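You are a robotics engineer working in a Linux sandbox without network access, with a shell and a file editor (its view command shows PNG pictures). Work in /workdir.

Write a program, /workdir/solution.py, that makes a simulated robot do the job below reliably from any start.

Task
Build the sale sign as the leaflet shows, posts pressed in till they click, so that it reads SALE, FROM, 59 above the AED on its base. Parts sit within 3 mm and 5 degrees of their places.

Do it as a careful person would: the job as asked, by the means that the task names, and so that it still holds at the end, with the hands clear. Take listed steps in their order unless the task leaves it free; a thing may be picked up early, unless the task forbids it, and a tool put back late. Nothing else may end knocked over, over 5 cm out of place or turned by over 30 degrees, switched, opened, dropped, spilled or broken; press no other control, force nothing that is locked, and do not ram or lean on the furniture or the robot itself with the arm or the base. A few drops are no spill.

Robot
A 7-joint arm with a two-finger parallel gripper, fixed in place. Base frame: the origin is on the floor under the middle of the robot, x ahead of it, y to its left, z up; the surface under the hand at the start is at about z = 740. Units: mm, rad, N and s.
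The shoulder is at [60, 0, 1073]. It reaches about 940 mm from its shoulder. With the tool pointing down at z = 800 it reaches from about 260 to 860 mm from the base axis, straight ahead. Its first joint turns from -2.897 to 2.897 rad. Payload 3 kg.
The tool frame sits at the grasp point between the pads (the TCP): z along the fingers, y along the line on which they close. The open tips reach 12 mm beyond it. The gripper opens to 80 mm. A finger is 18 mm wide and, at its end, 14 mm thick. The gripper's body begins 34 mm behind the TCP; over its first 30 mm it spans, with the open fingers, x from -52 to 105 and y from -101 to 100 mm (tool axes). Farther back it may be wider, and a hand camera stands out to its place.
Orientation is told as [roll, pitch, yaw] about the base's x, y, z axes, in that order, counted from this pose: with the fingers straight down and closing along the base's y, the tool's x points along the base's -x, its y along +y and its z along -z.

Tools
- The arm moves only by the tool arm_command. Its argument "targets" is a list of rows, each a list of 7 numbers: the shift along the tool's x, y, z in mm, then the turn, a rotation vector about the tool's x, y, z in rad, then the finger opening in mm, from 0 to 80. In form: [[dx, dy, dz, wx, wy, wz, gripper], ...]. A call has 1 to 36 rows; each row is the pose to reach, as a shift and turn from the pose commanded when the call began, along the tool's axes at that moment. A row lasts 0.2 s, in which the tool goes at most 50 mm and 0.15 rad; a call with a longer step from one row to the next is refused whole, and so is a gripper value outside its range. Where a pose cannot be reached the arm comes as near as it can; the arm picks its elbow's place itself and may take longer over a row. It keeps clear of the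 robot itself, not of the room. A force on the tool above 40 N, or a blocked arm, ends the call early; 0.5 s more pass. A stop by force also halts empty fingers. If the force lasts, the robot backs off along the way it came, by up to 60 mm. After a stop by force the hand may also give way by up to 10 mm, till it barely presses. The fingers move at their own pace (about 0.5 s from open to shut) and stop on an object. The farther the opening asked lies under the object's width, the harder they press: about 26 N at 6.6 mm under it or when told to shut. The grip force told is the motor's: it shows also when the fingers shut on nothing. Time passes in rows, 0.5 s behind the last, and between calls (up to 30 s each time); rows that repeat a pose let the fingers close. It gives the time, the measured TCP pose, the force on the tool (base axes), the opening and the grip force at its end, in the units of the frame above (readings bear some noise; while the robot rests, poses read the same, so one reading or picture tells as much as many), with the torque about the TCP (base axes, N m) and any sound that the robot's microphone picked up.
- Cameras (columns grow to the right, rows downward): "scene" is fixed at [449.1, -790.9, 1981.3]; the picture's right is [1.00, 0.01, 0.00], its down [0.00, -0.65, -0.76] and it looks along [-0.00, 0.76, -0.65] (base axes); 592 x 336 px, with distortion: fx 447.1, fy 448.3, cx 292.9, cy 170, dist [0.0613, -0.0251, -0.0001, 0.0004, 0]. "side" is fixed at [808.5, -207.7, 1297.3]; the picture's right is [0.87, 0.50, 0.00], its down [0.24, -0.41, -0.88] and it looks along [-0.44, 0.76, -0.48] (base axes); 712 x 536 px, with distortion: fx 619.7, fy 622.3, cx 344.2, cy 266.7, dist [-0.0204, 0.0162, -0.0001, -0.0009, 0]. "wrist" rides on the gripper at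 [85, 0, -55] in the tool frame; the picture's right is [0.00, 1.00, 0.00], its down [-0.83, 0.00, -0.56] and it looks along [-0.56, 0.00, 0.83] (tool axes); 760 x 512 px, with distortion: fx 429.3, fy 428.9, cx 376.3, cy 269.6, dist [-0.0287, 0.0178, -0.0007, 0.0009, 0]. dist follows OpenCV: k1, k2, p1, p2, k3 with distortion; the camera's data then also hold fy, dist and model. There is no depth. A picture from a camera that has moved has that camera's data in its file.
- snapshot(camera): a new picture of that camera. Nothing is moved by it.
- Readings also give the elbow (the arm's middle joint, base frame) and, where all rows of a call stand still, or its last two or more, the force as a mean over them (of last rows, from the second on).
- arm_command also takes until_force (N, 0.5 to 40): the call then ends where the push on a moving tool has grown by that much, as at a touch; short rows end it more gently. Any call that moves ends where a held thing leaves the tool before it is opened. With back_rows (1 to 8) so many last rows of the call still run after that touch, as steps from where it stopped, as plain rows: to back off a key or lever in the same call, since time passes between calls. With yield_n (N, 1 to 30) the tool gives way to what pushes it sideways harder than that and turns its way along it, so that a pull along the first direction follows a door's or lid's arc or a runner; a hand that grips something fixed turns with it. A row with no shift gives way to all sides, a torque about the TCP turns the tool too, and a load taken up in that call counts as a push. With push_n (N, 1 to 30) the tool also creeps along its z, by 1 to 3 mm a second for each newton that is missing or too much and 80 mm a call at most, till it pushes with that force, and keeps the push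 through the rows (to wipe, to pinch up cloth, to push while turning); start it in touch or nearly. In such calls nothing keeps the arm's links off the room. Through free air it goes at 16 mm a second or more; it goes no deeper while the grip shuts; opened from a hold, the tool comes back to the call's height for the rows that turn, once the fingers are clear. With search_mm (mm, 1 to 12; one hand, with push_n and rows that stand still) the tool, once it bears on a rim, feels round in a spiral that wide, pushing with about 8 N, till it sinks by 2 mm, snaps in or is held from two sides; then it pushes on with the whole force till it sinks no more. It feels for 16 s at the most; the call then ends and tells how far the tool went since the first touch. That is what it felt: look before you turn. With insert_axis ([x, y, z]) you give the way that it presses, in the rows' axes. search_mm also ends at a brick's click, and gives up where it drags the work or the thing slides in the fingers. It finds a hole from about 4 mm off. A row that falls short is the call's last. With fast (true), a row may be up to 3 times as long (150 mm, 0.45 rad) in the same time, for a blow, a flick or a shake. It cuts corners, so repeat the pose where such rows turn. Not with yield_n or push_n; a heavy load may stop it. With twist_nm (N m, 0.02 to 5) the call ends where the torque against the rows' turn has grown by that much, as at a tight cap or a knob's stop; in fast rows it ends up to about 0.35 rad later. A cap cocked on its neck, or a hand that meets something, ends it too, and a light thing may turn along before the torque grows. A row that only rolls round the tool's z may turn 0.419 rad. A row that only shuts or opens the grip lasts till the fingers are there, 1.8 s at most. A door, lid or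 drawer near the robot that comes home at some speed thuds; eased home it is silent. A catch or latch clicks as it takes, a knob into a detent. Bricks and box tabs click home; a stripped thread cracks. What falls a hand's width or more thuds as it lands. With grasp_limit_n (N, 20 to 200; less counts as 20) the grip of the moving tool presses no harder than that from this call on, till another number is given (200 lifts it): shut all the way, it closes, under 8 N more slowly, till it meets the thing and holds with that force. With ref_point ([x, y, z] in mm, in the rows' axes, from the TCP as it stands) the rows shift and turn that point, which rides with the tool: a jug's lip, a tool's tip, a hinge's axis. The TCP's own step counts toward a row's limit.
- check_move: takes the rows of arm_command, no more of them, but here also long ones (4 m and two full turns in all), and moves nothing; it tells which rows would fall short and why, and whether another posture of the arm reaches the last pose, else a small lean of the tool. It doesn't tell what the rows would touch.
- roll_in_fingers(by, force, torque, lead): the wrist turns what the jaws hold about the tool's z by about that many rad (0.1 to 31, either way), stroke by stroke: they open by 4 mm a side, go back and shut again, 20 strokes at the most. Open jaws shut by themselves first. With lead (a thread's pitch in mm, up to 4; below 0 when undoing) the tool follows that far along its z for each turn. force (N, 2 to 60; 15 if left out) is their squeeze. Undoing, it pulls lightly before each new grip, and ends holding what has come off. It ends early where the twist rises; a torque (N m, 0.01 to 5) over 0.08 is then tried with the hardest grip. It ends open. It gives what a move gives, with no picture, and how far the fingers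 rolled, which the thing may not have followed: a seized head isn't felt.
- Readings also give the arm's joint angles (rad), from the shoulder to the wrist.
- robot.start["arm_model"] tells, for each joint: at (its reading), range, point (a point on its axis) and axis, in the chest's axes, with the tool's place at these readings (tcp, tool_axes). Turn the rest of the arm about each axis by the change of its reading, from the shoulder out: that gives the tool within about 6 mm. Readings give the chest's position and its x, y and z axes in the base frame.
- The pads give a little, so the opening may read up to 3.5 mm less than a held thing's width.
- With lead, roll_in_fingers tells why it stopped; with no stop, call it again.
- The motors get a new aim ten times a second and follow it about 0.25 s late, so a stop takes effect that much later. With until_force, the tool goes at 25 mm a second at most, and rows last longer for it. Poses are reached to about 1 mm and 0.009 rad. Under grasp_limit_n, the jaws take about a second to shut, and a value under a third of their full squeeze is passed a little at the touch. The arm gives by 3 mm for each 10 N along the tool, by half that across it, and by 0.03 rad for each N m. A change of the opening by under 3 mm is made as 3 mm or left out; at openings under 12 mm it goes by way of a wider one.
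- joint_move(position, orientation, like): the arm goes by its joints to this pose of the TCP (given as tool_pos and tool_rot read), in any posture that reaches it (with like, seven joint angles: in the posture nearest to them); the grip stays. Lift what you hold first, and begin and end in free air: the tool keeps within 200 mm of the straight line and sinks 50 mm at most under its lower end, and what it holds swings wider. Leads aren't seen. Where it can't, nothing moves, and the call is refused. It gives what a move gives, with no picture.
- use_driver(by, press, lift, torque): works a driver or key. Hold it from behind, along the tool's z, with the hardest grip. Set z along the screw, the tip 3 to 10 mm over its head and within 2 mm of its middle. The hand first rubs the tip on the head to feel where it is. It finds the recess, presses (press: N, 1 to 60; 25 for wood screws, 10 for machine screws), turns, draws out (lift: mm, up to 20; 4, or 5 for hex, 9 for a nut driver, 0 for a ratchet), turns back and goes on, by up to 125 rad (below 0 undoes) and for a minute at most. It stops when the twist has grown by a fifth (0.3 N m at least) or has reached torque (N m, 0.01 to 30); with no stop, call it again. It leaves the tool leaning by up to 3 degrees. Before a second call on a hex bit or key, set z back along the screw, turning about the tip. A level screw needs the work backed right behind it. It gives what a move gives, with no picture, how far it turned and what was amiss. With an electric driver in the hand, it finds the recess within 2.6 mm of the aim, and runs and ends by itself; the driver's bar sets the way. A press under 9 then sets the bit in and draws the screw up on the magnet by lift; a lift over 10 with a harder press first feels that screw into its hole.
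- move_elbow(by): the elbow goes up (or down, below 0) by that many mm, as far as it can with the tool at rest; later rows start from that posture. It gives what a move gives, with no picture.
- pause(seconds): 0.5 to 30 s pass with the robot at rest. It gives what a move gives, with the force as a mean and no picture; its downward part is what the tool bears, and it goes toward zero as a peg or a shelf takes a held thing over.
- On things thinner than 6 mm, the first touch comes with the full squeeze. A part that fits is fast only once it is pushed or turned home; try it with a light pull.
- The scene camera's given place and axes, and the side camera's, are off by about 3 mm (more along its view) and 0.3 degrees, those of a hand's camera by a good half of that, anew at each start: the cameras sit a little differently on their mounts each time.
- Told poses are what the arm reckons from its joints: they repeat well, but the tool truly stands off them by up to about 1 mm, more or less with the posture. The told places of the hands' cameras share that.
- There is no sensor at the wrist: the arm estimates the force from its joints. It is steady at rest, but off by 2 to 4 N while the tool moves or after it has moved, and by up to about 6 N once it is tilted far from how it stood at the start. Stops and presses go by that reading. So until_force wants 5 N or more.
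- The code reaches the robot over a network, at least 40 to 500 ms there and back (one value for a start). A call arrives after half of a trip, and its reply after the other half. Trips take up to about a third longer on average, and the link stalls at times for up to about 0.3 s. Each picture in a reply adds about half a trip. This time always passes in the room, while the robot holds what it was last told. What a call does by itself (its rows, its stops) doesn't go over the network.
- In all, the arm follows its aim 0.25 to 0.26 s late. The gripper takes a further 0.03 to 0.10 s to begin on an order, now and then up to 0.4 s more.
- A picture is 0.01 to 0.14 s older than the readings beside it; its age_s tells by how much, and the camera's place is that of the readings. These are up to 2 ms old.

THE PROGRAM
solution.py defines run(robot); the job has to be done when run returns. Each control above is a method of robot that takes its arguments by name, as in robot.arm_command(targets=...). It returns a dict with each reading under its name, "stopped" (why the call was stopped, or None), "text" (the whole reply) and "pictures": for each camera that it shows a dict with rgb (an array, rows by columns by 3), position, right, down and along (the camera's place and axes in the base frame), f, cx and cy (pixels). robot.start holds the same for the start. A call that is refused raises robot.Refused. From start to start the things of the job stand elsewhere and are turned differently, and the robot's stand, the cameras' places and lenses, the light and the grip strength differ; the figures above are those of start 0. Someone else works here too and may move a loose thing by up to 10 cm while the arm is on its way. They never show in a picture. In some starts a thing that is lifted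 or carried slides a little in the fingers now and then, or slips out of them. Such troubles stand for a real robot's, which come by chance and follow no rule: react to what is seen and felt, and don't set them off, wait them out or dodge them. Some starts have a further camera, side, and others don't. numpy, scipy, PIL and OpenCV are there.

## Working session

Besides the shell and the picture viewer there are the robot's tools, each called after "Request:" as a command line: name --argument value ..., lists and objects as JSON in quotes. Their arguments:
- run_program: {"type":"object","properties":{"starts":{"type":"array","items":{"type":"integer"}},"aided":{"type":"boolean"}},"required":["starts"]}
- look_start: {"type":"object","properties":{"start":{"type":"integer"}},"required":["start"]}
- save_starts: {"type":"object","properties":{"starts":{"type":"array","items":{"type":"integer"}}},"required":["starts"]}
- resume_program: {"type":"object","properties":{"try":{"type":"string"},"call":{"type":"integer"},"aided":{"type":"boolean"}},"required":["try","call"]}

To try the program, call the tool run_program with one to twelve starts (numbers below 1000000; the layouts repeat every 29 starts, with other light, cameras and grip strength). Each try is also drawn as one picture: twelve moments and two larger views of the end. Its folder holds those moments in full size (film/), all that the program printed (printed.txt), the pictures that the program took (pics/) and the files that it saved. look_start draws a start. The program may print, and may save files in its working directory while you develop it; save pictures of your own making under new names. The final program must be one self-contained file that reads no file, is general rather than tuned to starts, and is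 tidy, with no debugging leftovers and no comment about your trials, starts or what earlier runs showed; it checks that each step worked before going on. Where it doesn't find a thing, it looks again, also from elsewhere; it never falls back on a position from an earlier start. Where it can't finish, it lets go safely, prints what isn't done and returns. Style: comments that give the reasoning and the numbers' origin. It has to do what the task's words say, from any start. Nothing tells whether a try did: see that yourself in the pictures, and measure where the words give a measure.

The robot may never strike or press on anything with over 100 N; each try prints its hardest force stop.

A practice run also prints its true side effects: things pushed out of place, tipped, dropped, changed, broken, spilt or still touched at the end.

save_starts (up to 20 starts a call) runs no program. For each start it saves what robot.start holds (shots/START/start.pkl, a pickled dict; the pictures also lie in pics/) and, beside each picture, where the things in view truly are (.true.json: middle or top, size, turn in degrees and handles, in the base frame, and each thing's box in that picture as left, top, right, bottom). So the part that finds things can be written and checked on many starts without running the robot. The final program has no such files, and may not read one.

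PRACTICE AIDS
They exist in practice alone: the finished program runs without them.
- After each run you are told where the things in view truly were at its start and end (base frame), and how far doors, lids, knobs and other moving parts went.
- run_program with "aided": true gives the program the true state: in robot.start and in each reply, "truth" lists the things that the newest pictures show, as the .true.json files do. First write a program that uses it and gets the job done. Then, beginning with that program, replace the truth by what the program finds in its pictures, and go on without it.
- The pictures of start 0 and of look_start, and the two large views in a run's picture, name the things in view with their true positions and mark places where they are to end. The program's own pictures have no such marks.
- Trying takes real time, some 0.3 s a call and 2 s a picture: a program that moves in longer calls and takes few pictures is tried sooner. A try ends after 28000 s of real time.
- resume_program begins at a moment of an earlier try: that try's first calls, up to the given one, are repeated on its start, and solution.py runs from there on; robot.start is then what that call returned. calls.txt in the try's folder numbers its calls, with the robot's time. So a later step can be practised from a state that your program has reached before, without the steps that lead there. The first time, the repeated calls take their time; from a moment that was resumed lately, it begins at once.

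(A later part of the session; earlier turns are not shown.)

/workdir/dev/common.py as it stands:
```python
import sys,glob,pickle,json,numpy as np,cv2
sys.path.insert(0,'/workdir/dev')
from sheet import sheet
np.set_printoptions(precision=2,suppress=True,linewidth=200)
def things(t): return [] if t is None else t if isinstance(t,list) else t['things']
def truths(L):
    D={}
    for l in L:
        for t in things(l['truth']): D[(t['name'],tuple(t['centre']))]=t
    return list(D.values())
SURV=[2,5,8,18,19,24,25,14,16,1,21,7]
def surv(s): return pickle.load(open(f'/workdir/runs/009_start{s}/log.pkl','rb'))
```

```bash
cd /workdir && cat src/60_steps.py
```

```text
# ----------------------------------------------------------------------------
# How each part may be taken and put in
# ----------------------------------------------------------------------------

@dataclasses.dataclass(eq=False)
class Step:
    """One part and where it is to go."""
    part: Thing
    carrier: Thing      # what it goes into or onto
    places: list        # the poses on the carrier that would do
    grips: list         # (cost, tool pose in the part's frame), the cheapest first
    entry: float = 0.0  # how far above its place the part begins to go in
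    slide: float = 0.0  # how much of that way it may slide by itself
    gap: float = 20.0   # how much wider than the part the fingers open, to come and to go

    def span(self, grip):
        return abs(grip[:3, 1]).round() @ self.part.shape.size

    def opening(self, grip):
        return min(self.span(grip) + self.gap, 80.0)


@dataclasses.dataclass
class Stroke:
    """A straight way down: where it begins and ends, and the posture at its beginning."""
    cost: float
    top: np.ndarray
    end: np.ndarray
    posture: np.ndarray


@dataclasses.dataclass
class Transfer:
    """One way to do a step."""
    cost: float
    step: Step
    grip: np.ndarray
    descent: Stroke
    place: np.ndarray


TILTS = (0, -0.15, 0.15, -0.3, 0.3)     # in the plane of the pads: gains reach or room


def by_cost(grips):
    return sorted(grips, key=lambda grip: grip[0])


def grips_at(height, offsets):
    """Grips from above, either way round. An offset is towards the camera, which then sees that end."""
    return by_cost((abs(tilt) * 8 + cost, at(yaw=flip) @ hand_pose(-offset, 0, height, pitch=tilt))
                   for offset, cost in offsets for tilt in TILTS for flip in (0, np.pi))


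def any_grips(part, rough=False):
    """Grips from above on a part that lies any way. With the hand leaning by 45 degrees one way at
    the taking and the other way at the putting, a part gets a quarter turn. In a rough grip the pads
    are not square to a part that leans; that is good enough to lift it and lay it down elsewhere."""
    grips = []
    for rank in (0, 1):
        frame, half = part.lying(rank)
        up = (part.T @ frame)[2, :3]
        if up[2] < 0.5 or half[1] > 36:
            continue
        lean, flat = -np.arctan2(up[1], up[2]), half[2] < 3
        places = np.linspace(11 - half[0], half[0] - 11, 3 + 2 * int(half[0] / 35))
        for roll in np.linspace(0, np.clip(lean, -0.45, 0.45), 1 + rough * min(int(abs(lean) / 0.06), 3)):
            # The fingers' lowest corner goes this far below the part's top: nearly to the table, or less
            # where something is in the way, or beyond a card that has room under it. A pad is 21 mm long.
            step = half[1] * abs(np.sin(roll))
            depths = (12, 6, 1.8) if flat else (min(2 * half[2] - 3, 27), min(2 * half[2] - 7, 19))
            depths = [depth + step for depth in depths if not flat or depth + 2 * step < 21]
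            for x, tilt, flip, (i, depth) in itertools.product(
                    places, (0, -0.4, 0.4, -0.8, 0.8), (0, np.pi), enumerate(depths)):
                height = half[2] - depth + 12 * np.cos(tilt) + 9 * abs(np.sin(tilt))
                cost = rank + 0.3 * i + abs(tilt) * (1.5 if flat else 0.3) + abs(x) / 300 + 2 * abs(roll)
                grips.append((cost, frame @ twist([0, 0, 0, roll, 0, 0]) @ hand_pose(x, 0, height, flip, tilt)))
    return by_cost(grips)


def table_step(part, grips):
    # Where the fingers would meet the table first, the part may fall the last 20 mm.
    return Step(part, TABLE_TOP, [], grips, entry=20, slide=20, gap=13)


def post_step(post, base, sockets):
    # 13 mm below the top, the pads lie fully on the post and the pin stays 8 mm off the hand's body.
    return Step(post, base, [at(x, 0, BASE_TOP, yaw) for x in sockets for yaw in (0, np.pi)],
                grips_at(post.shape.size[2] - 13, [(0, 0)]), entry=TENON)


def card_step(card, base, x, z):
    # The hand cannot follow a card all the way down between the posts. It is let go
    # once both its edges run at least 16 mm deep in their grooves.
    number = card.shape is NUMBER
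    offsets = [(0, 0), (4, 0.05), (-4, 0.05), (15, 0.5)] if number else [(15, 0), (0, 0.1), (36, 0.2), (57, 0.6), (-57, 2.5)]
    return Step(card, base, [at(x, 0, BASE_TOP + z)], grips_at(card.shape.size[2] - 7, offsets),
                entry=LONG - z, slide=(SHORT if number else LONG - z) - 16)


def bar_step(bar, base):
    # The tips stay 3 mm above the table.
    return Step(bar, base, [at(0, 0, BASE_TOP + LONG, yaw) for yaw in (0, np.pi)],
                grips_at(15, [(28, 0), (50, 0.6), (-30, 2.5), (70, 3)]), entry=PIN)


class Planner:
    def __init__(self, kinematics, scene):
        self.kinematics, self.scene = kinematics, scene
        self.spurned = []       # poses of the tool from which a loose part could not be taken

    def stroke(self, top, end, opening, things, least=0):
        if not all(map(self.kinematics.within_reach, (top, end))) or hand_room([end], opening, things)[0] < least:
            return None
        poses = line(top, end, 25)
        free = hand_room(poses, opening, things).min()
        found = free >= least and self.kinematics.follow(poses, things)
        return Stroke(found[0] + 0.1 * max(5 - free, 0), top, end, found[1][0]) if found else None

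    def descent(self, thing, grip, opening, short=0):
        """Down to a grip (or so far short of it), from where the tips are 15 mm above all that stands beside it."""
        end = raised(thing.T @ grip, short)
        if end[2, 2] > -0.4 or any(norm(untwist(inv(T) @ end) * (1, 1, 1, 30, 30, 30)) < 6 for T in self.spurned):
            return None
        neighbours = self.scene.contents(thing.on or thing) + [thing]
        height = max(carry(t.T, t.shape.skin)[:, 2].max() for t in neighbours) + 27
        return self.stroke(raised(end, max(height - end[2, 3], 40)), end, opening, self.scene.things())

    def insertion(self, step, place, grip, lenient=False):
        """From 15 mm above the entry down to where the part is let go. Once it is in the hand, and
        sits a little otherwise than planned, the margins may be used up in part."""
        home, things = step.carrier.T @ place @ grip, self.scene.things(but=[step.part])
        top, opening = raised(home, step.entry + 15), step.opening(grip)
        if home[2, 2] > 0.1 or not self.kinematics.within_reach(top):
            return None
        slides = np.arange(0, step.slide + 1, 4.0)[::-1]
        free = np.minimum.accumulate(hand_room([raised(home, s) for s in slides], opening, things))
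        if free[0] < -2.5 * lenient:
            return None
        slide = slides[free >= min(free[0], 2)].min()
        stroke = self.stroke(top, raised(home, slide), opening, things, -2.5 * lenient)
        if stroke:
            stroke.cost += slide / 60
        return stroke

    def transfer(self, step, thorough=True):
        """The best way to do a step (unless thorough, the first), or None."""
        best = None
        for cost, grip in step.grips:
            if best and (cost > best.cost - 0.3 or not thorough):
                break
            descent = self.descent(step.part, grip, step.opening(grip))
            for place in step.places if descent else ():
                insertion = self.insertion(step, place, grip)
                if insertion and (not best or cost + descent.cost + insertion.cost < best.cost):
                    best = Transfer(cost + descent.cost + insertion.cost, step, grip, descent, place)
                    if not thorough:
                        break
        return best

    def vacant(self, step):
        """The step without the sockets that are taken."""
        taken = [t.local[:3, 3] for t in self.scene.contents(step.carrier) if t is not step.part]
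        return dataclasses.replace(step, places=[p for p in step.places if all(norm(p[:3, 3] - spot) > 10 for spot in taken)])

    # ---- bringing a fallen part back into play

    def rack_places(self, card, turns):
        """Where the card could stand in the rack, turned so in its own plane; its middle 15 mm inside the rack's ends."""
        others = self.scene.things(but=[card, self.scene.rack])
        places = [at(x, y, RACK_FLOOR + card.shape.size[2 if turn == 0 else 0] / 2, yaw)
                  @ twist([0, 0, 0, 0, turn, 0]) @ at(*-card.shape.middle)
                  for x in np.linspace(-108, 108, 11) for y in SLOTS for yaw in (0, np.pi) for turn in turns]
        return [place for place, free in zip(places, room(self.scene.rack.T @ places, card.shape.skin, others)) if free > 4]

    def table_places(self, part):
        """The roomiest spots to lay the part down, with the side up that is up now."""
        frame, half = part.lying()
        lie = at(z=-carry(inv(frame), part.shape.skin)[:, 2].min()) @ inv(frame)
        if part is self.scene.bar and half[2] > half[1]:
            # On its narrow side the bar cannot be rolled in a grip, as a finger would end up under it.
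            # It is let go low down, rolled beyond the 36 degrees at which it tips over.
            lie = at(z=45) @ twist([0, 0, 0, 0.75, 0, 0]) @ inv(frame)
        others = self.scene.things(but=[part])
        spots = np.array([p for p in grid(MAP_X[::6], MAP_Y[::6], [TABLE + 10]) if cv2.pointPolygonTest(self.scene.table, p[:2], False) > 0])
        far = norm(spots[:, :2] - self.kinematics.shoulder[:2], axis=1)
        merit = distance(spots, others, 150) - 0.5 * np.maximum(far - 650, 0)
        places = []
        for _ in range(4):
            x, y, _ = spots[merit.argmax()]
            places += [at(x, y, 0, yaw) @ lie for yaw in np.arange(8) * np.pi / 4]
            merit[norm(spots[:, :2] - (x, y), axis=1) < 70] = -np.inf
        return [place for place, free in zip(places, room(TABLE_TOP.T @ places, part.shape.skin, others)) if free > 12]

    def stages(self, step):
        """The steps that a part may take from where it lies: the nearer to its goal, the earlier."""
        part, scene = step.part, self.scene
        anyhow = Step(part, TABLE_TOP, [], any_grips(part), gap=13)
        if part.read:
            yield step
        if part.shape in POSTS:
            yield dataclasses.replace(step, grips=anyhow.grips, gap=anyhow.gap)
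            sockets = [at(x, 0, HOLDER_TOP, yaw) for x in (0, -HOLDER_X, HOLDER_X) for yaw in (0, np.pi)]
            yield self.vacant(dataclasses.replace(anyhow, carrier=scene.holder, places=sockets, entry=TENON))
        for turns in ((0,), (-np.pi / 2, np.pi / 2)) if part.shape in CARDS else ():
            yield dataclasses.replace(anyhow, carrier=scene.rack, places=self.rack_places(part, turns), entry=RAIL_TOP - RACK_FLOOR)
        yield dataclasses.replace(table_step(part, any_grips(part, rough=True)), places=self.table_places(part))

    def detour(self, step):
        """The next transfer for a part that is not as it came. It is best if a further one will be possible after it."""
        part, fallback = step.part, None
        for number, stage in enumerate(self.stages(step)):
            for _ in range(6):
                transfer = self.transfer(stage, thorough=len(stage.places) < 8)
                if transfer is None:
                    break
                if stage.carrier is step.carrier:
                    return transfer
                with self.scene.supposing():
                    part.on, part.local = None, stage.carrier.T @ transfer.place
                    nearer = [step] * (not part.read) + list(itertools.islice(self.stages(step), number))
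                    if any(self.transfer(other, thorough=False) for other in nearer):
                        return transfer
                fallback = fallback or transfer
                stage.places = [place for place in stage.places if norm(place - transfer.place) > 25 * (stage.carrier is self.scene.rack)]
        return fallback

    # ---- sliding things within reach

    def possible(self, steps):
        """Whether these steps could be done in turn."""
        if not steps:
            return True
        step = steps[0]
        for spot in {tuple(place[:3, 3]) for place in self.vacant(step).places}:
            places = [p for p in step.places if tuple(p[:3, 3]) == spot]
            if self.transfer(dataclasses.replace(step, places=places), thorough=False):
                with self.scene.supposing():
                    step.part.on, step.part.local = step.carrier, places[0]
                    if self.possible(steps[1:]):
                        return True
        return False

    def roomy(self, step, limit):
        """Whether a grip that costs less than the limit would do, with 10 mm of reach to spare: a slide is not exact."""
        farther = at(*10 * unit(step.part.T[:2, 3] - self.kinematics.shoulder[:2])) @ step.part.T
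        grips = [(cost, grip) for cost, grip in step.grips if cost < limit and self.kinematics.within_reach(farther @ grip)]
        return self.transfer(dataclasses.replace(step, grips=grips), thorough=False) is not None

    def all_roomy(self, steps, after=()):
        """Whether these steps would be easy to do in turn, once those others are done."""
        with self.scene.supposing():
            for step in [*after, *steps]:
                if step in steps and not self.roomy(self.vacant(step), 2.4 if step.part is self.scene.bar else 0.7):
                    return False
                step.part.on, step.part.local = step.carrier, self.vacant(step).places[0]
        return True

    def placeable(self, steps, spare=0):
        """Whether each part could be put in with a plain grip, wherever it comes from, with so much reach to spare."""
        base = self.scene.base
        with self.scene.supposing():
            base.T = at(*spare * unit(base.T[:2, 3] - self.kinematics.shoulder[:2])) @ base.T
            for step in map(self.vacant, steps):
                if not any(self.insertion(step, place, grip) for place in step.places for cost, grip in step.grips if cost < 0.7):
                    return False
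                step.part.on, step.part.local = base, step.places[0]
        return True

    def graspable(self, part):
        step = Step(part, TABLE_TOP, [], any_grips(part, rough=True), gap=25)
        return any(self.descent(part, grip, step.opening(grip)) for _, grip in step.grips if (part.T @ grip)[2, 2] < -0.95)

    def handles(self, thing):
        """Where a thing can be taken hold of to slide it: (grip, opening, pressed from above)."""
        def grips(xs, y, height, opening):
            return [(hand_pose(x, y, height, flip), opening, False) for x in xs for flip in (0, np.pi)]

        scene = self.scene
        if thing is scene.rack:     # by its front rails, the hand's body just above the strips
            return grips((10, -35, 55), SLOTS[0], RAIL_TOP + 7, 38)
        if thing is scene.base:
            return grips((0, -41, 41), 0, BASE_TOP - 4, 60)
        if thing is scene.holder:
            return grips((0, -30, -60, 30, 60), 0, HOLDER_TOP - 3, 58)
        # A part that lies beyond all grips is drawn along under the two fingertips, the hand leaning.
        frame, half = thing.lying()
        tips = [(frame @ hand_pose(x, 0, half[2], yaw, lean) @ at(9 * np.sign(lean), 0, -12), opening, True)
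                for x, opening in ((0, min(60, half[0])), (-half[0] / 2, 0), (half[0] / 2, 0))
                for lean in (0.25, -0.25, 0.4, -0.4, 0.55, -0.55, 0.7) for yaw in (-np.pi / 2, np.pi / 2)]
        return (grips((0, -40, 40, -75, 75), 0, 15, 44) if thing is scene.bar else []) + tips

    def slide(self, thing, descent, opening, goal):
        """Whether the hand can take the thing from that descent to the goal, and rise there."""
        others = self.scene.things(but=[thing] + self.scene.contents(thing))
        poses = [T @ inv(thing.T) @ descent.end for T in line(thing.T, goal)]
        poses.append(raised(poses[-1], 30))
        return (hand_room(poses, opening, others).min() >= 0
                and self.kinematics.follow(line(descent.top, descent.end, 40) + poses, others, descent.posture) is not None)

    def shift(self, thing, good, goals=None):
        """The least slide of a thing after which good() holds: (descent, opening, pressed, goal), or None."""
        scene, shoulder = self.scene, self.kinematics.shoulder[:2]
        if goals is None:
            turn, step = (0.2, 14) if thing in (scene.base, scene.holder, scene.rack) else (0.3, 18)
            changes = grid(np.arange(-12, 13) * step, np.arange(-12, 13) * step, np.arange(-2, 3) * turn)
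            changes = changes[np.argsort(norm(changes * (1, 1, 160), axis=1))][1:]
            middle = carry(thing.T, thing.shape.middle)[:2]
            goals = [at(*middle + (x, y), 0, yaw) @ at(*-middle) @ thing.T for x, y, yaw in changes
                     if np.hypot(x, y) <= 12 * step and norm(middle + (x, y) - shoulder) < max(norm(middle - shoulder) + 1, 650)]
        moving = [thing] + scene.contents(thing)
        points = np.vstack([carry(inv(thing.T) @ t.T, t.shape.skin[::3]) for t in moving])
        others, handles = scene.things(but=moving), None
        need = min(10, room([thing.T], points, others)[0] - 1)
        for goal in goals:
            if room([goal], points, others)[0] < need:
                continue
            with scene.supposing():
                thing.T = goal
                useful = good()
            if not useful or room(line(thing.T, goal, 10), points, others).min() < need:
                continue
            if handles is None:
                handles = [(self.descent(thing, grip, opening, 3 * pressed), opening, pressed)
                           for grip, opening, pressed in self.handles(thing)]
                handles = [handle for handle in handles if handle[0]]
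            if not handles:
                break
            for descent, opening, pressed in handles:
                if self.slide(thing, descent, opening, goal):
                    return descent, opening, pressed, goal
        return None

    def viewpoint(self, point, bearings, slants, distances, opening, load):
        """A free pose from which the camera looks at the point; the earlier of each choice is preferred."""
        things = self.scene.things(but=[load])
        for (i, bearing), (j, slant), (k, far) in sorted(
                itertools.product(*map(enumerate, (bearings, slants, distances))), key=lambda c: sum(n for n, _ in c)):
            T = hand_pose(0, 0, 0, bearing, CAMERA_SLANT - slant)
            T[:3, 3] = point - carry(T @ CAMERA, [0, -0.1 * far, far])      # a little above the fingers in the picture
            clear = load is None or room([T @ load.T], load.shape.skin, things + [TABLE_TOP])[0] > 20
            if clear and self.kinematics.within_reach(T) and hand_room([T], opening, things)[0] > 20:
                found = self.kinematics.follow([T], things)
                if found and found[0] < 2:
                    return T, found[1][0]
        return None
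```

```bash
cd /workdir && sed -n 1,300p src/80_job.py
```

```text
# ----------------------------------------------------------------------------
# The job
# ----------------------------------------------------------------------------

def nudges(reach, across_only):
    """Offsets at which to feel for an opening, the nearest first. It takes a part from 1 mm off, so 1.5 mm apart do."""
    steps = np.arange(-4, 5)
    points = grid([0] if across_only else steps, steps) @ ([[1.5, 0], [0, 1.5]] if across_only else [[1.5, 0], [0.75, 1.3]])
    points = points[norm(points, axis=1) < reach]
    return points[np.lexsort((np.arctan2(*points.T), norm(points, axis=1).round(1)))]


class Job:
    def __init__(self, robot):
        self.arm, self.scene = Arm(robot), Scene()
        self.kinematics = Kinematics(robot.start)
        self.planner = Planner(self.kinematics, self.scene)
        self.mount = np.eye(4)
        self.load = None        # the part in the hand
        self.gripped = None     # its pose there, as it was taken
        self.targets = []       # (step, place): where it is to go, and failing that, where else
        self.homes = {}         # where things stood before they were slid
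        self.bumps = 0
        self.steps, self.done = [], []

    # ---- getting about

    def look(self):
        view = View(self.arm.picture(), self.arm.opening, self.mount)
        keep(self, view)  #DBG
        return view

    def unload(self, on=None, local=None):
        """The load is out of the hand: in a known place, or else lost."""
        part, self.load = self.load, None
        part.held, part.lost = False, on is None
        part.on, part.local = on, self.arm.T @ part.local if local is None else local

    def went(self, arrived):
        """Checks a move, and that the load is still there."""
        arm, part, why = self.arm, self.load, self.arm.stopped
        if part and "left the tool" in (why or ""):
            arm.rest(1.5)       # till the fingers have shut
        if part and arm.opening < 1.2:
            self.unload()
            raise Trouble(f"the {part.name} slipped out of the fingers")
        if not arrived:
            # Something is not as it was thought to be: all that is near the hand is looked at anew.
            self.bumps += 1
            if self.bumps > 5:
                raise GiveUp("the arm keeps meeting something")
            for thing in self.scene.fixtures():
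                thing.lost |= thing is not part and not thing.on and norm(thing.T[:2, 3] - arm.T[:2, 3]) < 250
            raise Trouble(f"a move ended early ({why})")

    def travel(self, goal, posture):
        arm, forward = self.arm, self.kinematics.forward
        load = carry(self.load.T, self.load.shape.skin) if self.load else None
        way = self.kinematics.route(arm.q, posture, max(arm.grip, arm.opening), self.scene.things(but=[self.load]), load)
        if way is None:
            raise Trouble("there is no free way")
        log("way", len(way), [round(forward(q)[0][2, 3]) for q in way], posture)  #DBG
        rise, sink = (forward(way[i])[0][:3, 3] - forward(q)[0][:3, 3] for i, q in ((0, arm.q), (-1, posture)))
        if rise[2] > 10:
            self.went(arm.move(at(*rise) @ arm.aim))
        mishap(self, "carry", way)  #DBG
        for start, end in zip(way, way[1:]):
            # In short pieces a joint move keeps to the way that was checked.
            pieces = int(abs(end - start)[:6].max() / 0.9) + 1
            for q in np.linspace(start, end, pieces + 1)[1:]:
                self.went(arm.jump(at(*sink) @ goal if np.allclose(q, way[-1]) else forward(q)[0], q))
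        if sink[2] > 10:
            self.went(arm.move(goal, 15, until_force=15))
        else:
            arm.rest()
            self.went(True)

    def view_of(self, point, bearings, slants, distances):
        """A picture of a point from the first of these bearings that can be had, or None."""
        spot = self.planner.viewpoint(np.array(point), bearings, slants, distances, max(self.arm.grip, self.arm.opening), self.load)
        if spot is None:
            return None
        self.travel(*spot)
        return self.look()

    def bearing(self, point):
        return np.arctan2(*(point[:2] - self.kinematics.shoulder[:2])[::-1])

    def views_round(self, point, distances, turns=(0, 1.3, -1.3)):
        """Pictures of a point from several sides."""
        views = [self.view_of(point, self.bearing(point) + turn + np.array([0, -0.3, 0.3, -0.6]) * (np.sign(turn) or 1),
                              (0.45, 0.3, 0.6), distances) for turn in turns]
        return [view for view in views if view]

    def overview(self, bearing, radius=440, height=550):
        """From high above; that is clear of all things, found or not."""
        T = at(*self.kinematics.shoulder[:2], yaw=bearing) @ hand_pose(radius, 0, TABLE + height, pitch=-0.05)
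        self.travel(T, self.kinematics.follow([T], [])[1][0])
        return self.look()

    def sweeps(self):
        """Overviews of all that is in reach; if asked for more, from farther out and round."""
        yield [self.overview(bearing) for bearing in (1.35, 0.95, 0.55, 0.15, -0.25)]
        yield [self.overview(bearing, 560, 480) for bearing in (-0.7, 0.35, 0.75, 1.15, 1.7)]

    # ---- finding things

    def survey(self):
        scene, views = self.scene, [self.look()]
        if self.arm.T[2, 3] < TABLE + 450:
            self.went(self.arm.move(raised(self.arm.aim, 100)))
        for more in self.sweeps():
            views += more
            scene.leaflet = find_leaflet(views)
            missing = [t for t in (scene.base, scene.rack, scene.holder, scene.bar) if t.local is None and not scene.locate(views, t)]
            if scene.leaflet and not missing:
                break
        if missing:
            raise Trouble("cannot find the " + ", ".join(thing.name for thing in missing))
        views += self.calibrate()
        for view in views:
            view.mount = self.mount
        for thing in (scene.rack, scene.holder, scene.bar):
            scene.refine(views, thing, 8, 1.5)
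        scene.table = cv2.convexHull(np.vstack([thing.corners()[:, :2] for thing in scene.fixtures()]).astype(np.float32))
        compare(self)  #DBG
        return True

    def calibrate(self):
        """Views of the base from all round show how the camera truly sits on the hand, and which side is the front."""
        scene, base = self.scene, self.scene.base
        middle, views = carry(base.T, [0, 0, 20]), []
        sides = yaw_of(base.T) + np.pi / 2 * np.arange(4)
        for side in sorted(sides, key=lambda b: wrap(b - self.bearing(middle) - 0.785)):
            views.append(self.view_of(middle, side + np.array([0, 0.3, -0.3, 0.6, -0.6]), (0.5, 0.35, 0.2), (290, 330, 250, 380)))
        views = [view for view in views if view]
        if len(views) < 2:
            raise Trouble("cannot get views of the base")
        scene.refine(views, base, 8, 2)
        share, _ = fit_edges(views, [base], ON_TABLE, scene.things(), (8, 6, 4, 3, 2, 2), (2, 2, 2, 0.004, 0.004, 0.004))
        log("mount", len(views), share, untwist(views[0].mount) * (1, 1, 1, 1e3, 1e3, 1e3))  #DBG
        if share < 0.45 or not scene.face_base(views):
            base.lost = True
            raise Trouble("cannot make out the base")
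        self.mount = views[0].mount
        return views

    def read_cards(self):
        rack = self.scene.rack
        for turn in (0, 0.4, -0.4):
            bearings = yaw_of(rack.T) + np.pi / 2 + turn + np.array([0, 0.25, -0.25, 0.5, -0.5])
            view = self.view_of(carry(rack.T, [0, 40, 50]), bearings, (0.85, 0.7), (330, 400, 470))
            if view:
                self.check(view, rack)
                if self.scene.read_numbers([view]):
                    return True
        raise Trouble("cannot read the cards")

    def check(self, view, thing):
        """Measures a thing anew. If it is not about where it was, it will have to be looked for."""
        before, scene = thing.T, self.scene
        share = scene.refine([view], thing, 4, 1) if thing in (scene.base, scene.holder, scene.rack) else scene.refine_part([view], thing)
        log("check", thing.name, share, untwist(inv(before) @ thing.T) * (1, 1, 1, 1e3, 1e3, 1e3))  #DBG
        if share < (0.5 if thing.on or thing in (scene.holder, scene.rack) else 0.38):       # black or bare metal shows fewer edges
            thing.T, thing.lost = before, True
            raise Trouble(f"the {thing.name} is not where it was")

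    def find_again(self, thing):
        """Looks for a thing that stands on the table near where it was, from one side after the other."""
        middle, views = thing.T[:3, 3], []
        for turn in (0, 0.7, -0.7):
            views += self.views_round(middle, (480, 420, 540), [turn])
            if views and self.scene.locate(views, thing, lambda x, y: np.hypot(x - middle[0], y - middle[1]) < 160):
                log("found again", thing.name, thing.T[:3, 3] - middle)  #DBG
                break
        else:
            if not any(self.scene.locate(views, thing) for views in self.sweeps()):
                raise Trouble(f"cannot find the {thing.name}")
        thing.lost = False

    def search(self, step):
        """Looks for a part that has fallen or moved: round where it was, else all over the table; then from close by."""
        scene, part, arm = self.scene, step.part, self.arm
        last, spot = part.T, carry(part.T, part.shape.middle)
        log("search", part.name, spot)  #DBG
        if not arm.grip:
            arm.jaws(30)
        for place in step.places if part.shape not in POSTS else ():      # over its place, it may have fallen right in
            if norm(carry(scene.base.T @ place, part.shape.middle)[:2] - spot[:2]) < 10 and self.verify(step, place):
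                return
        guesses = [last] + [other.carrier.T @ place for other, place in self.targets[:2] if other.part is part]

        def found(views):
            if len(views) < 2:
                return False
            scene.review(views, but=part)
            part.on, part.local = None, None
            share = find_fallen(views, part, scene.things(), guesses)
            log("found", len(views), share, part.local is not None and carry(part.T, (part.shape.low + part.shape.high) / 2), true_of(part))  #DBG
            if share < 0.4:
                part.local = last
            return share >= 0.4

        wide = [self.views_round(np.r_[spot[:2], TABLE + 20], (430, 380, 480))]
        for views in itertools.chain(wide, self.sweeps()):
            if found(views):
                guesses = [part.T]
                close = self.views_round(carry(part.T, part.shape.middle), (270, 310, 360, 420))
                if found(close if len(close) > 1 else close + views):
                    break
        else:
            raise GiveUp(f"cannot find the {part.name}")
        part.lost, self.planner.spurned = False, []
        if part is scene.bar:       # its holes go right through, so either side may be up
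            part.T = max(part.T @ half_turns(BAR), key=lambda T: T[2, 2])
        scene.lay_flat(close, part)
        if part.shape in CARDS:
            scene.orient(close + views, part)
            if not part.read and abs(part.T[2, 1]) < 0.5:       # it stands, so its front can be looked at
                behind = np.arctan2(*part.T[1::-1, 1]) + np.array([0, 0.4, -0.4, 0.8, -0.8])
                view = self.view_of(carry(part.T, part.shape.middle), behind, (0.7, 0.55), (300, 380))
                scene.orient(close + [view] * bool(view), part)
        if part.read:
            scene.seat(part)
        log("lies", part.on and part.on.name, part.read, part.T[2, :3], carry(part.T, part.shape.middle))  #DBG

    # ---- sliding things within reach

    def slide(self, thing, plan):
        descent, opening, pressed, goal = plan
        arm = self.arm
        self.homes.setdefault(thing, thing.T)
        log("slide", thing.name, untwist(inv(thing.T) @ goal), pressed)  #DBG
        arm.jaws(opening)
        self.travel(descent.top, descent.posture)
        handle = inv(thing.T) @ descent.end
        self.check(self.look(), thing)
        self.went(arm.move(thing.T @ handle, 8, until_force=10))
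        if pressed:     # with about 8 N: the arm gives by 3 mm for 10 N
            arm.lower(12, 7)
            arm.move(raised(arm.aim, -2.5), 3)
        else:
            arm.shut(gently=False)
        arm.move(goal @ inv(thing.T) @ arm.aim, 6)
        log("slid", arm.T[:3, 3], arm.force, arm.opening)  #DBG
        thing.T, thing.lost = goal, True
        arm.jaws(opening)
        self.went(arm.move(raised(arm.aim, 30)))

    def make_room(self, thing, good, neighbours=()):
        """Slides a thing till good() holds; if it is hemmed in, one of the neighbours gives way first."""
        planner = self.planner
        plan = planner.shift(thing, good)
        if plan:
            return self.slide(thing, plan)
        for other in neighbours:
            with self.scene.supposing():
                other.local = None
                ideal = planner.shift(thing, good)
            aside = ideal and planner.shift(other, lambda: planner.shift(thing, good, [ideal[-1]]))
            if aside:
                return self.slide(other, aside)
        raise GiveUp(f"the {thing.name} cannot be brought within reach")

    def arrange(self):
        """The base and the bar are brought within reach first, while nothing stands in the way."""
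        scene, planner, steps = self.scene, self.planner, self.steps
        if not planner.placeable(steps):
            return self.make_room(scene.base, lambda: planner.placeable(steps, 8), [scene.bar])
        good = functools.partial(planner.all_roomy, steps[-1:], steps[:-1])
        plan = not good() and planner.shift(scene.bar, good)
        return self.slide(scene.bar, plan) if plan else True

    def tidy(self):
        """The rack and the holder go back if they had to be slid far."""
        for thing in (self.scene.rack, self.scene.holder):
            home = self.homes.get(thing)
            if home is not None and thing.off(home) > 42:
                goals = [between(home, thing.T, share) for share in np.arange(0, 35, 5) / thing.off(home)]
                plan = self.planner.shift(thing, lambda: True, goals[::-1][2:] + goals[::-1][:2])
                if plan is None:
                    raise GiveUp(f"the {thing.name} cannot be slid back")
                return self.slide(thing, plan)
        return True

    # ---- taking and placing

    def plan(self, step, later):
        """The next transfer for the step's part. If it is out of reach, it is slid nearer instead."""
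        scene, planner, part = self.scene, self.planner, step.part
        step = planner.vacant(step)

        def leaves_room(place):
            with scene.supposing():
                part.on, part.local = scene.base, place
                return planner.possible(later[:2])

        if part is scene.posts[0]:      # the other posts must still be able to go in beside it
            step.places = list(filter(leaves_room, step.places)) or step.places
        as_it_came = part.on or (part is scene.bar and part.T[2, 2] > 0.999)
```

```bash
cd /workdir && sed -n 301,600p src/80_job.py; cat dev/dbg.py dev/ed.py dev/sum.sh dev/t_c.py dev/case.py
```

```text
        transfer = planner.transfer(step) if as_it_came else planner.detour(step)
        if transfer:
            return transfer
        carrier = part.on or part
        neighbours = [t for t in scene.fixtures() if t not in (carrier, scene.base)]
        if as_it_came:
            steps = [step] + [s for s in later if s.part.on is carrier]
            return self.make_room(carrier, lambda: planner.all_roomy(steps), neighbours)
        return self.make_room(part, lambda: planner.graspable(part))

    def take(self, transfer):
        arm, scene, step, grip = self.arm, self.scene, transfer.step, transfer.grip
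        part, span, opening = step.part, step.span(grip), step.opening(grip)
        edgewise = part.shape in CARDS and span > 10        # the cards are stiff plates, 3 mm thick
        log("plan", step.carrier.name, transfer.cost, grip[:3, 3], grip[:3, 2], transfer.place[:3, 3], (step.carrier.T @ transfer.place @ grip)[:3, 2])  #DBG
        arm.jaws(opening)
        if step.carrier is not scene.base or not part.on and part is not scene.bar:
            if step.carrier is not TABLE_TOP:       # a leaning hand will not see where the part goes in
                for view in self.views_round(carry(step.carrier.T @ transfer.place, [0, 0, 0]), (300, 360, 420), [0]):
                    self.check(view, step.carrier)
        try:
            self.travel(transfer.descent.top, transfer.descent.posture)
            view = self.look()
            for thing in filter(None, (part.on, part)):
                self.check(view, thing)
            goal = raised(part.T @ grip, 3 * edgewise)
            above = raised(goal, arm.aim[2, 3] - goal[2, 3])
            if norm(untwist(inv(arm.aim) @ above) * (1, 1, 1, 50, 50, 50)) > 2.5:
                self.went(arm.move(above, 8, until_force=10))
            if not arm.move(goal, 8, until_force=10):
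                part.lost = True
                arm.move(above, 8)
                raise Trouble(f"the hand met something at the {part.name}")
        except Trouble:
            self.planner.spurned += [transfer.descent.end] * (not part.on and part is not scene.bar)
            raise
        if edgewise and arm.lower(6, 5, 1):        # the tips feel for the table, and stay just off it
            arm.move(raised(arm.aim, 0.5))
        view = self.look()
        if part.on:
            scene.refine_part([view], part)
        arm.shut(gently=edgewise)
        width = arm.opening
        if not 0.85 * span - 1 < width < span + 1.5:
            log("opening", arm.opening)  #DBG
            arm.jaws(opening)
            part.lost = True
            raise Trouble(f"the fingers missed the {part.name}")

        aside = table_step(part, [])
        home = Step(part, part.on, [], [], TENON if part.on is scene.holder else RAIL_TOP - RACK_FLOOR) if part.on else aside
        origin = inv(home.carrier.T) @ part.T
        self.targets = [(step, transfer.place), (home, origin)] + [(aside, place) for place in self.planner.table_places(part)]
        # Shutting sets the part square between the pads.
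        seen = untwist(inv(view.hand) @ part.T @ grip)
        log("grasp off", seen * (1, 1, 1, 1e3, 1e3, 1e3), arm.opening)  #DBG
        self.gripped = twist(seen * (1, 0, 1, 0, 1, 0)) @ inv(grip)
        self.load, part.on, part.held, part.local = part, None, True, self.gripped
        mishap(self, "lift")  #DBG
        free = not arm.lower(-35, 15, 5)
        self.went(True)
        if not free or (step.carrier is not TABLE_TOP and (abs(arm.opening - width) > 2 or self.slipped(self.look()))):
            print(f"The {part.name} has shifted in the fingers, so it is set down and taken anew.")
            log("SLIPPED")  #DBG
            del self.targets[0]
            if self.enter(home, origin, 0):
                self.went(arm.move(raised(arm.aim, 30)))

    def slipped(self, view):
        """Measures the load in the hand, and tells whether it has moved there."""
        part = self.load
        part.T = self.gripped
        share = self.scene.refine_held(view, part)
        log("load", share, untwist(part.T @ inv(self.gripped)) * (1, 1, 1, 1e3, 1e3, 1e3), part.off(self.gripped))  #DBG
        moved = norm((part.corners() - part.corners(self.gripped))[:, ::2], axis=1).max() > 5
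        if moved:
            self.gripped = twist(untwist(part.T @ inv(self.gripped)) * (1, 0, 1, 0, 1, 0)) @ self.gripped
        return moved

    def put(self, step, place):
        """Takes the load to a place and puts it in. Tells whether that could be done."""
        arm, part, carrier = self.arm, step.part, step.carrier
        for _ in range(3):
            insertion = self.planner.insertion(step, place, inv(self.gripped), lenient=True)
            if insertion is None:
                return False
            self.travel(insertion.top, insertion.posture)
            view = self.look()
            if not self.slipped(view):
                break
        # With the hand upright, the camera sees the part and its place together, and their errors cancel.
        sighted = carrier is not TABLE_TOP and arm.T[2, 2] < -0.85
        if not sighted:
            part.T = self.gripped
        for height in (7, 4, 2, 2) if sighted else (4,):
            if sighted:
                self.check(view, carrier)
            goal = raised(carrier.T @ place, step.entry + height)
            off = untwist(inv(goal) @ view.hand @ part.T)
            log("off", off * (1, 1, 1, 1e3, 1e3, 1e3))  #DBG
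            if sighted and height < 7 and norm(off[:2]) < 0.7:
                break
            touched = not arm.move(arm.aim @ inv(view.hand) @ goal @ inv(part.T), 3, until_force=8)
            self.went(True)
            if touched:
                break
            view = self.look()
        entered = self.enter(step, place, insertion.end[2, 3] - (insertion.top[2, 3] - step.entry - 15))
        self.went(arm.move(raised(arm.aim, max(insertion.top[2, 3] - arm.aim[2, 3], 10))))
        return entered

    def enter(self, step, place, slide):
        """Lowers the load from above its entry till `slide` short of its place, feeling about
        where it does not go in at once, and lets go. Tells whether it went in."""
        arm, part, scene = self.arm, step.part, self.scene
        home, post = step.carrier.T @ place, part.shape in POSTS

        def height():
            return part.corners(arm.T @ part.T)[:, 2].min() - part.corners(home)[:, 2].min()

        hover, arm.clicks = arm.aim, 0
        for number, nudge in enumerate(nudges(5 if post or step.carrier is scene.rack else 3.1, step.carrier is scene.rack)):
            if number:
                arm.move(at(*step.carrier.T[:2, :2] @ nudge) @ hover, 3, until_force=12)
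            touched = arm.lower(height() - slide + (4 if slide < 1 else 0), 8, 3)
            self.went(True)
            log("down", nudge, touched, height(), slide)  #DBG
            if step.carrier is TABLE_TOP:
                break
            if post and 3 < height() < step.entry - 3.5:      # it has found the mouth, but rubs
                arm.lower(height(), 14, 1.5)
                self.went(True)
            if height() < slide + (4 if step.carrier is scene.base else 0.6 * step.entry):
                break
            hover = raised(hover, max(arm.T[2, 3] + 3 - hover[2, 3], 0))
            self.went(not arm.lower(arm.aim[2, 3] - hover[2, 3], 30, 5))
        else:
            return False
        if post and step.carrier is scene.base:
            if not self.press():
                return False
            self.done.append(part)
        arm.jaws(step.opening(inv(self.gripped)))
        # In the sign, or back where it came from, it is as expected; elsewhere it has to be looked at.
        if step.carrier is scene.base or (step.carrier is not TABLE_TOP and not step.grips):
            self.unload(step.carrier, place)
        else:
            self.unload(None, home)
        return True

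    def press(self):
        """Presses a post till it clicks; that takes 12 to 18 N. If no click is heard, a light pull tells."""
        arm = self.arm
        for force in (20, 28, 35):
            arm.lower(16, force, 1.5)
            self.went(True)
            log("press", force, arm.clicks)  #DBG
            if arm.clicks:
                return True
        arm.move(raised(arm.aim, 2))
        fast = arm.lower(-8, 8, 1)
        if not fast:
            arm.lower(-TENON, 15)
        return fast

    def sign_view(self):
        """A picture of the sign's front."""
        base = self.scene.base
        front = yaw_of(base.T) + np.pi / 2 + np.array([0, 0.35, -0.35, 0.7, -0.7])
        view = self.view_of(carry(base.T, [0, 0, 120]), front, (0.9, 0.75, 0.6, 0.45), (370, 430, 320))
        view = view or self.view_of(carry(base.T, [0, 0, 120]), front + np.pi, (0.9, 0.75, 0.6, 0.45), (370, 430, 320))
        if view is None:
            raise Trouble("cannot get a view of the sign")
        self.check(view, base)
        return view

    def verify(self, step, place):
        """Looks whether a card or the bar sits in its place."""
        part, view = step.part, self.sign_view()
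        with self.scene.supposing():
            part.on, part.local = self.scene.base, place
            seated = self.scene.seated(view, part)
        if seated:
            part.on, part.local, part.lost = self.scene.base, place, False
            self.done.append(part)
        return seated

    def advance(self, step, later):
        """Does the next thing that the step's part needs. Tells whether it is in its place."""
        part = step.part
        if part.held:
            if not self.targets:
                raise GiveUp(f"the {part.name} cannot be put down")
            if not self.put(*self.targets[0]):
                del self.targets[0]
        elif part.lost:
            self.search(step)
        elif part.on is self.scene.base:
            part.lost = not self.verify(step, part.local)
        else:
            transfer = self.plan(step, later)
            if transfer:
                self.take(transfer)
        return part in self.done

    def persist(self, action, tries, part=None):
        """Repeats an action till it tells that it is done. Things that have moved are found again first."""
        reason = "it took too many tries"
        for _ in range(tries):
            try:
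                for thing in self.scene.fixtures():
                    if thing.lost and thing is not part:
                        self.find_again(thing)
                if action():
                    return
            except Trouble as trouble:
                reason = str(trouble)
                print(f"Trying again: {reason}.")
                log("TROUBLE", trouble)  #DBG
        raise GiveUp(reason)

    def inspect(self):
        """A last look at the whole sign, which also leaves the hand clear of it."""
        view = self.sign_view()
        self.done = [part for part in self.done if self.scene.seated(view, part)]
        return True

    def build(self):
        scene, base = self.scene, self.scene.base
        self.persist(self.survey, 3)
        self.persist(self.read_cards, 3)
        five, nine = (next(card for card in scene.numbers if card.name == name) for name in "59")
        outer = (-POST_X, POST_X)
        # In the leaflet's order. Each card comes to stand on the one below it.
        self.steps = [post_step(scene.posts[0], base, outer), post_step(scene.posts[1], base, [0]), post_step(scene.posts[2], base, outer),
                      card_step(five, base, -POST_X / 2, 0), card_step(nine, base, POST_X / 2, 0),
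                      card_step(scene.strips[0], base, 0, 100), card_step(scene.strips[1], base, 0, 140), bar_step(scene.bar, base)]
        self.persist(self.arrange, 8)
        for i, step in enumerate(self.steps):
            log("==", step.part.name)  #DBG
            self.persist(functools.partial(self.advance, step, self.steps[i + 1:]), 40, step.part)
        self.persist(self.tidy, 6)
        self.persist(self.inspect, 3)

    def withdraw(self):
        """Ends safely: what is still held is set down, and the hand goes up."""
        for target in list(self.targets[1:6] or self.targets):
            with contextlib.suppress(Trouble, GiveUp):
                if self.load:
                    self.put(*target)
        if self.load:
            self.arm.lower(300, 8, 5)
        self.arm.jaws(40)
        self.arm.lower(-120, 15, 5)


def run(robot):
    job = Job(robot)
    try:
        job.build()
    except (GiveUp, robot.Refused) as reason:
        print(f"Cannot go on: {reason}.")
        log("GIVEUP", reason)  #DBG
        job.look()  #DBG
        job.withdraw()
    finally:  #DBG
        finish()  #DBG
    missing = [step.part.name for step in job.steps if step.part not in job.done] if job.steps else ["all parts"]
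    print("Not in place: " + ", ".join(missing) + "." if missing else "The sign is built.")
import pickle as _pk, time as _time
np.set_printoptions(precision=2, suppress=True, linewidth=200)
_LOG=[]; _KEPT=[]; _STATE={'t':0,'truth':None}
def _fmt(a):
    if isinstance(a,(float,np.floating)): return '%.2f'%a
    if isinstance(a,np.ndarray): return '['+' '.join('%.1f'%x if abs(x)>=10 else '%.2f'%x for x in a.ravel())+']'
    if isinstance(a,(list,tuple)): return '('+' '.join(_fmt(x) for x in a)+')'
    return str(a)
def log(*a): _LOG.append('%5.0f #%d '%(_STATE['t'],len(_KEPT)-1)+' '.join(_fmt(x) for x in a))
def odd(r):
    _STATE['t']=r['time_s']
    extra=[l for l in r['text'].split('\n') if l.split(':')[0] not in ('time_s','tool_pos','tool_rot','contact_force','torque','opening','finger_force','joint angles','elbow','chest position','chest axes','mean force','stops so far') and not l.startswith('joints allow') and 'changed by as much' not in l and l.strip()]
    if extra: log('  !!',extra)
def _picture(self):
    r=self.robot.snapshot(camera='wrist'); _STATE['truth']=r.get('truth'); return r['pictures']['wrist']
Arm.picture=_picture
def keep(job,view):
    p=dict(view.lens); p['rgb']=cv2.imencode('.png',p['rgb'])[1]
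    S=job.scene; every=[S.base,S.holder,S.rack,S.bar]+S.parts
    _KEPT.append(dict(pic=p,opening=view.opening,mount=view.mount,q=job.arm.q,T=job.arm.T,truth=_STATE['truth'],t=_STATE['t'],prints=[t.print for t in every] if any(t.lost for t in every) else None,table=S.table,flags=[(t.lost,t.read) for t in every],leaflet=S.leaflet and (S.leaflet.shape.boxes,S.leaflet.T),
        state=[(t.name,None if t.on is None else every.index(t.on),t.local,t.held) for t in every]))
def compare(job):
    T=_STATE['truth']
    if not T: return
    for t in (T if isinstance(T,list) else T['things']):
        for n,th in (('sign base',job.scene.base),('post holder',job.scene.holder),('card rack',job.scene.rack),('black top bar',job.scene.bar)):
            if t['name']==n and not th.held and th.local is not None: log('truth',n,th.T[:2,3]-t['centre'][:2],np.degrees(wrap(yaw_of(th.T)-np.radians(t['yaw']))))
def finish():
    import resource; log('rss',resource.getrusage(resource.RUSAGE_SELF).ru_maxrss//1000)
    open('log.txt','w').write('\n'.join(_LOG)+'\n'); _pk.dump(_KEPT,open('kept.pkl','wb'))
_NAMES={'first long post':'long post','second long post':'long post','short post':'short post','5':'five','9':'nine','FROM':'red word','SALE':'white word','top bar':'top bar'}
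def true_of(part):
    T=[t for t in (_STATE['truth'] or []) if _NAMES.get(part.name,'?') in t['name']]
    if part.local is not None: T=sorted(T,key=lambda t:norm(t['centre']-carry(part.T,part.shape.middle)))[:1]
    return [(np.array(t['centre']),t['tilt']) for t in T]
_PLAN={'drop':0.0,'slide':0.0,'only':None}; _HAD=set()
def mishap(job,when,way=None):
    part,arm=job.load,job.arm
    if part is None or (part.name,when) in _HAD: return
    _HAD.add((part.name,when))
    if _PLAN['only'] and part.name not in _PLAN['only']: return
    rng=np.random.default_rng(int(abs(job.scene.base.T[0,3])*1000)+len(_HAD))
    if when=='lift' and rng.random()<_PLAN['slide']:
        s=rng.uniform(5,14 if part.shape in CARDS else 11 if part.shape is BAR else 23); th=rng.normal()*0.02
        arm.jaws(arm.opening+5); arm.move(raised(arm.aim,s)@twist([0,0,0,0,th,0])); arm.jaws(0); log('FORCED SLIDE',s,th*1e3)
    if when=='carry' and rng.random()<_PLAN['drop']:
        f=rng.uniform(0.15,0.9); K=job.kinematics; q=way[0]+f*(way[1]-way[0]); T=K.forward(q)[0]; arm.jump(T,q)
        d=unit(K.forward(q+0.05*(way[1]-way[0]))[0][:3,3]-T[:3,3])*rng.uniform(3,12); d=inv(T)[:3,:3]@d
        rows=[[*(d*(i+1)).tolist(),0,0,0,0 if i<1 else arm.opening+8] for i in range(4)]
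        arm.aim=arm.aim@twist(rows[-1][:6]); arm.note(arm.robot.arm_command(targets=rows)); arm.grip=1.; arm.jaws(0); log('FORCED DROP',f,arm.T[:3,3]); job.went(True)
def sub(f,a,b,n=1):
    f='/workdir/src/'+f if not f.startswith('/') else f
    s=open(f).read(); assert s.count(a)>=1,(f,a); assert n==0 or s.count(a)==1,('many',f,a); open(f,'w').write(s.replace(a,b))
#!/bin/bash
# key lines of the logs of a run
for d in /workdir/runs/$(printf %03d $1)_start${2:-*}; do echo "--- $(basename $d)"; grep -E "FORCED|TROUBLE|GIVEUP|SLIPPED| lies | slide |rss|opening|found again| plan (table|card|post)" $d/log.txt | cut -c1-${3:-130}; done
from case import *
r,s,i=map(int,sys.argv[1:4])
J,v=job_at(r,s,i); S=J.scene; P=J.planner; step=next(st for st in J.steps if st.part.on is not S.base); part=step.part; step=P.vacant(step)
print(part.name,part.T[2,:3],carry(part.T,part.shape.middle),part.read)
for n in range(5):
    t=time.time(); tr=P.transfer(step) if part.on else P.detour(step)
    if not tr:
        print('none',time.time()-t); t=time.time(); pl=P.shift(part,lambda:P.graspable(part)); print('shift',pl and (pl[1:3],untwist(inv(part.T)@pl[3])),time.time()-t); break
    print(tr.step.carrier.name,round(tr.cost,2),tr.grip[:3,3].round(0),'take',(part.T@tr.grip)[:3,2].round(2),'put',(tr.step.carrier.T@tr.place@tr.grip)[:3,2].round(2),tr.place[:3,3].round(0),tr.place[2,:3].round(1),'t %.1f'%(time.time()-t))
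    if tr.step.carrier is S.base: break
    part.on,part.local=None,tr.step.carrier.T@tr.place
    if tr.step.carrier is not TABLE_TOP: part.read=True
    S.seat(part)
import load
from load import *
START=pickle.load(open(glob.glob('/workdir/shots/*/start.pkl')[0],'rb'))
def job_at(r,s,i):
    class R: start=START
    K=kept(r,s); v,S=restore(K[i]); J=Job(R); J.scene=S; J.planner=Planner(J.kinematics,S); J.arm.q=K[i]['q']; J.arm.T=J.arm.aim=K[i]['T']
    if S.numbers[0].print is None:
        for k in K[::-1]:
            if k.get('prints'):
                for t,p in zip([S.base,S.holder,S.rack,S.bar]+S.parts,k['prints']): t.print=p
                break
    five,nine=(next(c for c in S.numbers if c.name==n) for n in '59'); base=S.base; outer=(-POST_X,POST_X)
    J.steps=[post_step(S.posts[0], base, outer), post_step(S.posts[1], base, [0]), post_step(S.posts[2], base, outer),card_step(five, base, -POST_X / 2, 0), card_step(nine, base, POST_X / 2, 0),card_step(S.strips[0], base, 0, 100), card_step(S.strips[1], base, 0, 140), bar_step(S.bar, base)]
    return J,v
```

```bash
cd /workdir/dev && cat t_mem.py load.py; free -m; nproc; ./sum.sh 20 | grep rss; ./sum.sh 22 | grep rss; df -h /workdir | tail -1; du -sh /workdir/runs
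```

```text
from load import *
import resource,tracemalloc
v,S=restore(kept(21,6)[13]); part=[p for p in S.parts if p.held][0]
tracemalloc.start(); t=time.time(); print(part.name,S.refine_held(v,part),time.time()-t,tracemalloc.get_traced_memory()[1]/1e6)
from common import *
import time
for f in sorted(glob.glob('/workdir/src/*.py')): exec(compile(open(f).read(),f,'exec'))
def true_pose(T,name,k=0):
    t=[t for t in T if t['name']==name][k]; return at(*t['centre'][:2],TABLE,np.radians(t['yaw']))
def true_fixtures(T):
    return dict(base=true_pose(T,'sign base'),bar=true_pose(T,'black top bar'),holder=true_pose(T,'short post')@at(60),rack=true_pose(T,'red word strip')@at(-10,62.5))
def err(A,B,sym=False):
    d=inv(A)@B; y=np.degrees(yaw_of(d))
    if sym: y=(y+90)%180-90
    return np.r_[d[:2,3],y].round(1)
def draw(view,items,things,scale=1):
    im=cv2.resize(view.lens['rgb'][:,:,::-1],None,fx=scale,fy=scale,interpolation=cv2.INTER_CUBIC)
    for t in items:
        i,p,w=outline(view,t,things)
        if len(i)==0: continue
        f,n,wt=nearest_edges(view,p,w,2); e=abs(((f-p)*n).sum(1))
        for a,b,c in zip(p,wt,e): cv2.circle(im,tuple(((a+.5)*scale-.5).round().astype(int).tolist()),1,(255,0,0) if b<.1 else (0,255,0) if c<1 else (0,0,255),-1)
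    return im
def log(*a): print(*a) if VERBOSE else None
VERBOSE=False
def odd(r): pass
def keep(*a): pass
def compare(*a): pass
def rundir(r,s): return glob.glob(f'/workdir/runs/{r:03d}_start{s}')[0]
_K={}
def kept(r,s):
    if (r,s) not in _K: _K[r,s]=pickle.load(open(rundir(r,s)+'/kept.pkl','rb'))
    return _K[r,s]
def restore(k):
    p=dict(k['pic']); p['rgb']=cv2.imdecode(p['rgb'],1); v=View(p,k['opening'],k['mount']); S=Scene(); every=[S.base,S.holder,S.rack,S.bar]+S.parts
    for t,(n,on,local,held) in zip(every,k['state']): t.name,t.on,t.local,t.held=n,None if on is None else every[on],local,held
    if k['leaflet']: S.leaflet=Thing('leaflet',Shape(k['leaflet'][0],step=50),k['leaflet'][1])
    S.table=k.get('table')
    for t,p in zip(every,k.get('prints') or []): t.print=p
    for t,f in zip(every,k.get('flags') or []): t.lost,t.read=f
    return v,S
def mishap(*a): pass
def true_of(*a): pass
               total        used        free      shared  buff/cache   available
Mem:            3984         347        3407          13         459        3637
Swap:              0           0           0
2
  447 #57 rss 377
  194 #24 rss 355
  623 #87 rss 375
  548 #79 rss 357
  798 #108 rss 387
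  811 #116 rss 395
  534 #77 rss 363
  914 #130 rss 394
 1058 #119 rss 375
  544 #64 rss 377
  563 #84 rss 380
/dev/vda        252G  5.6G   76G   7% /
4.0G	/workdir/runsgrep: /workdir/runs/022_start19/log.txt: No such file or directory
```

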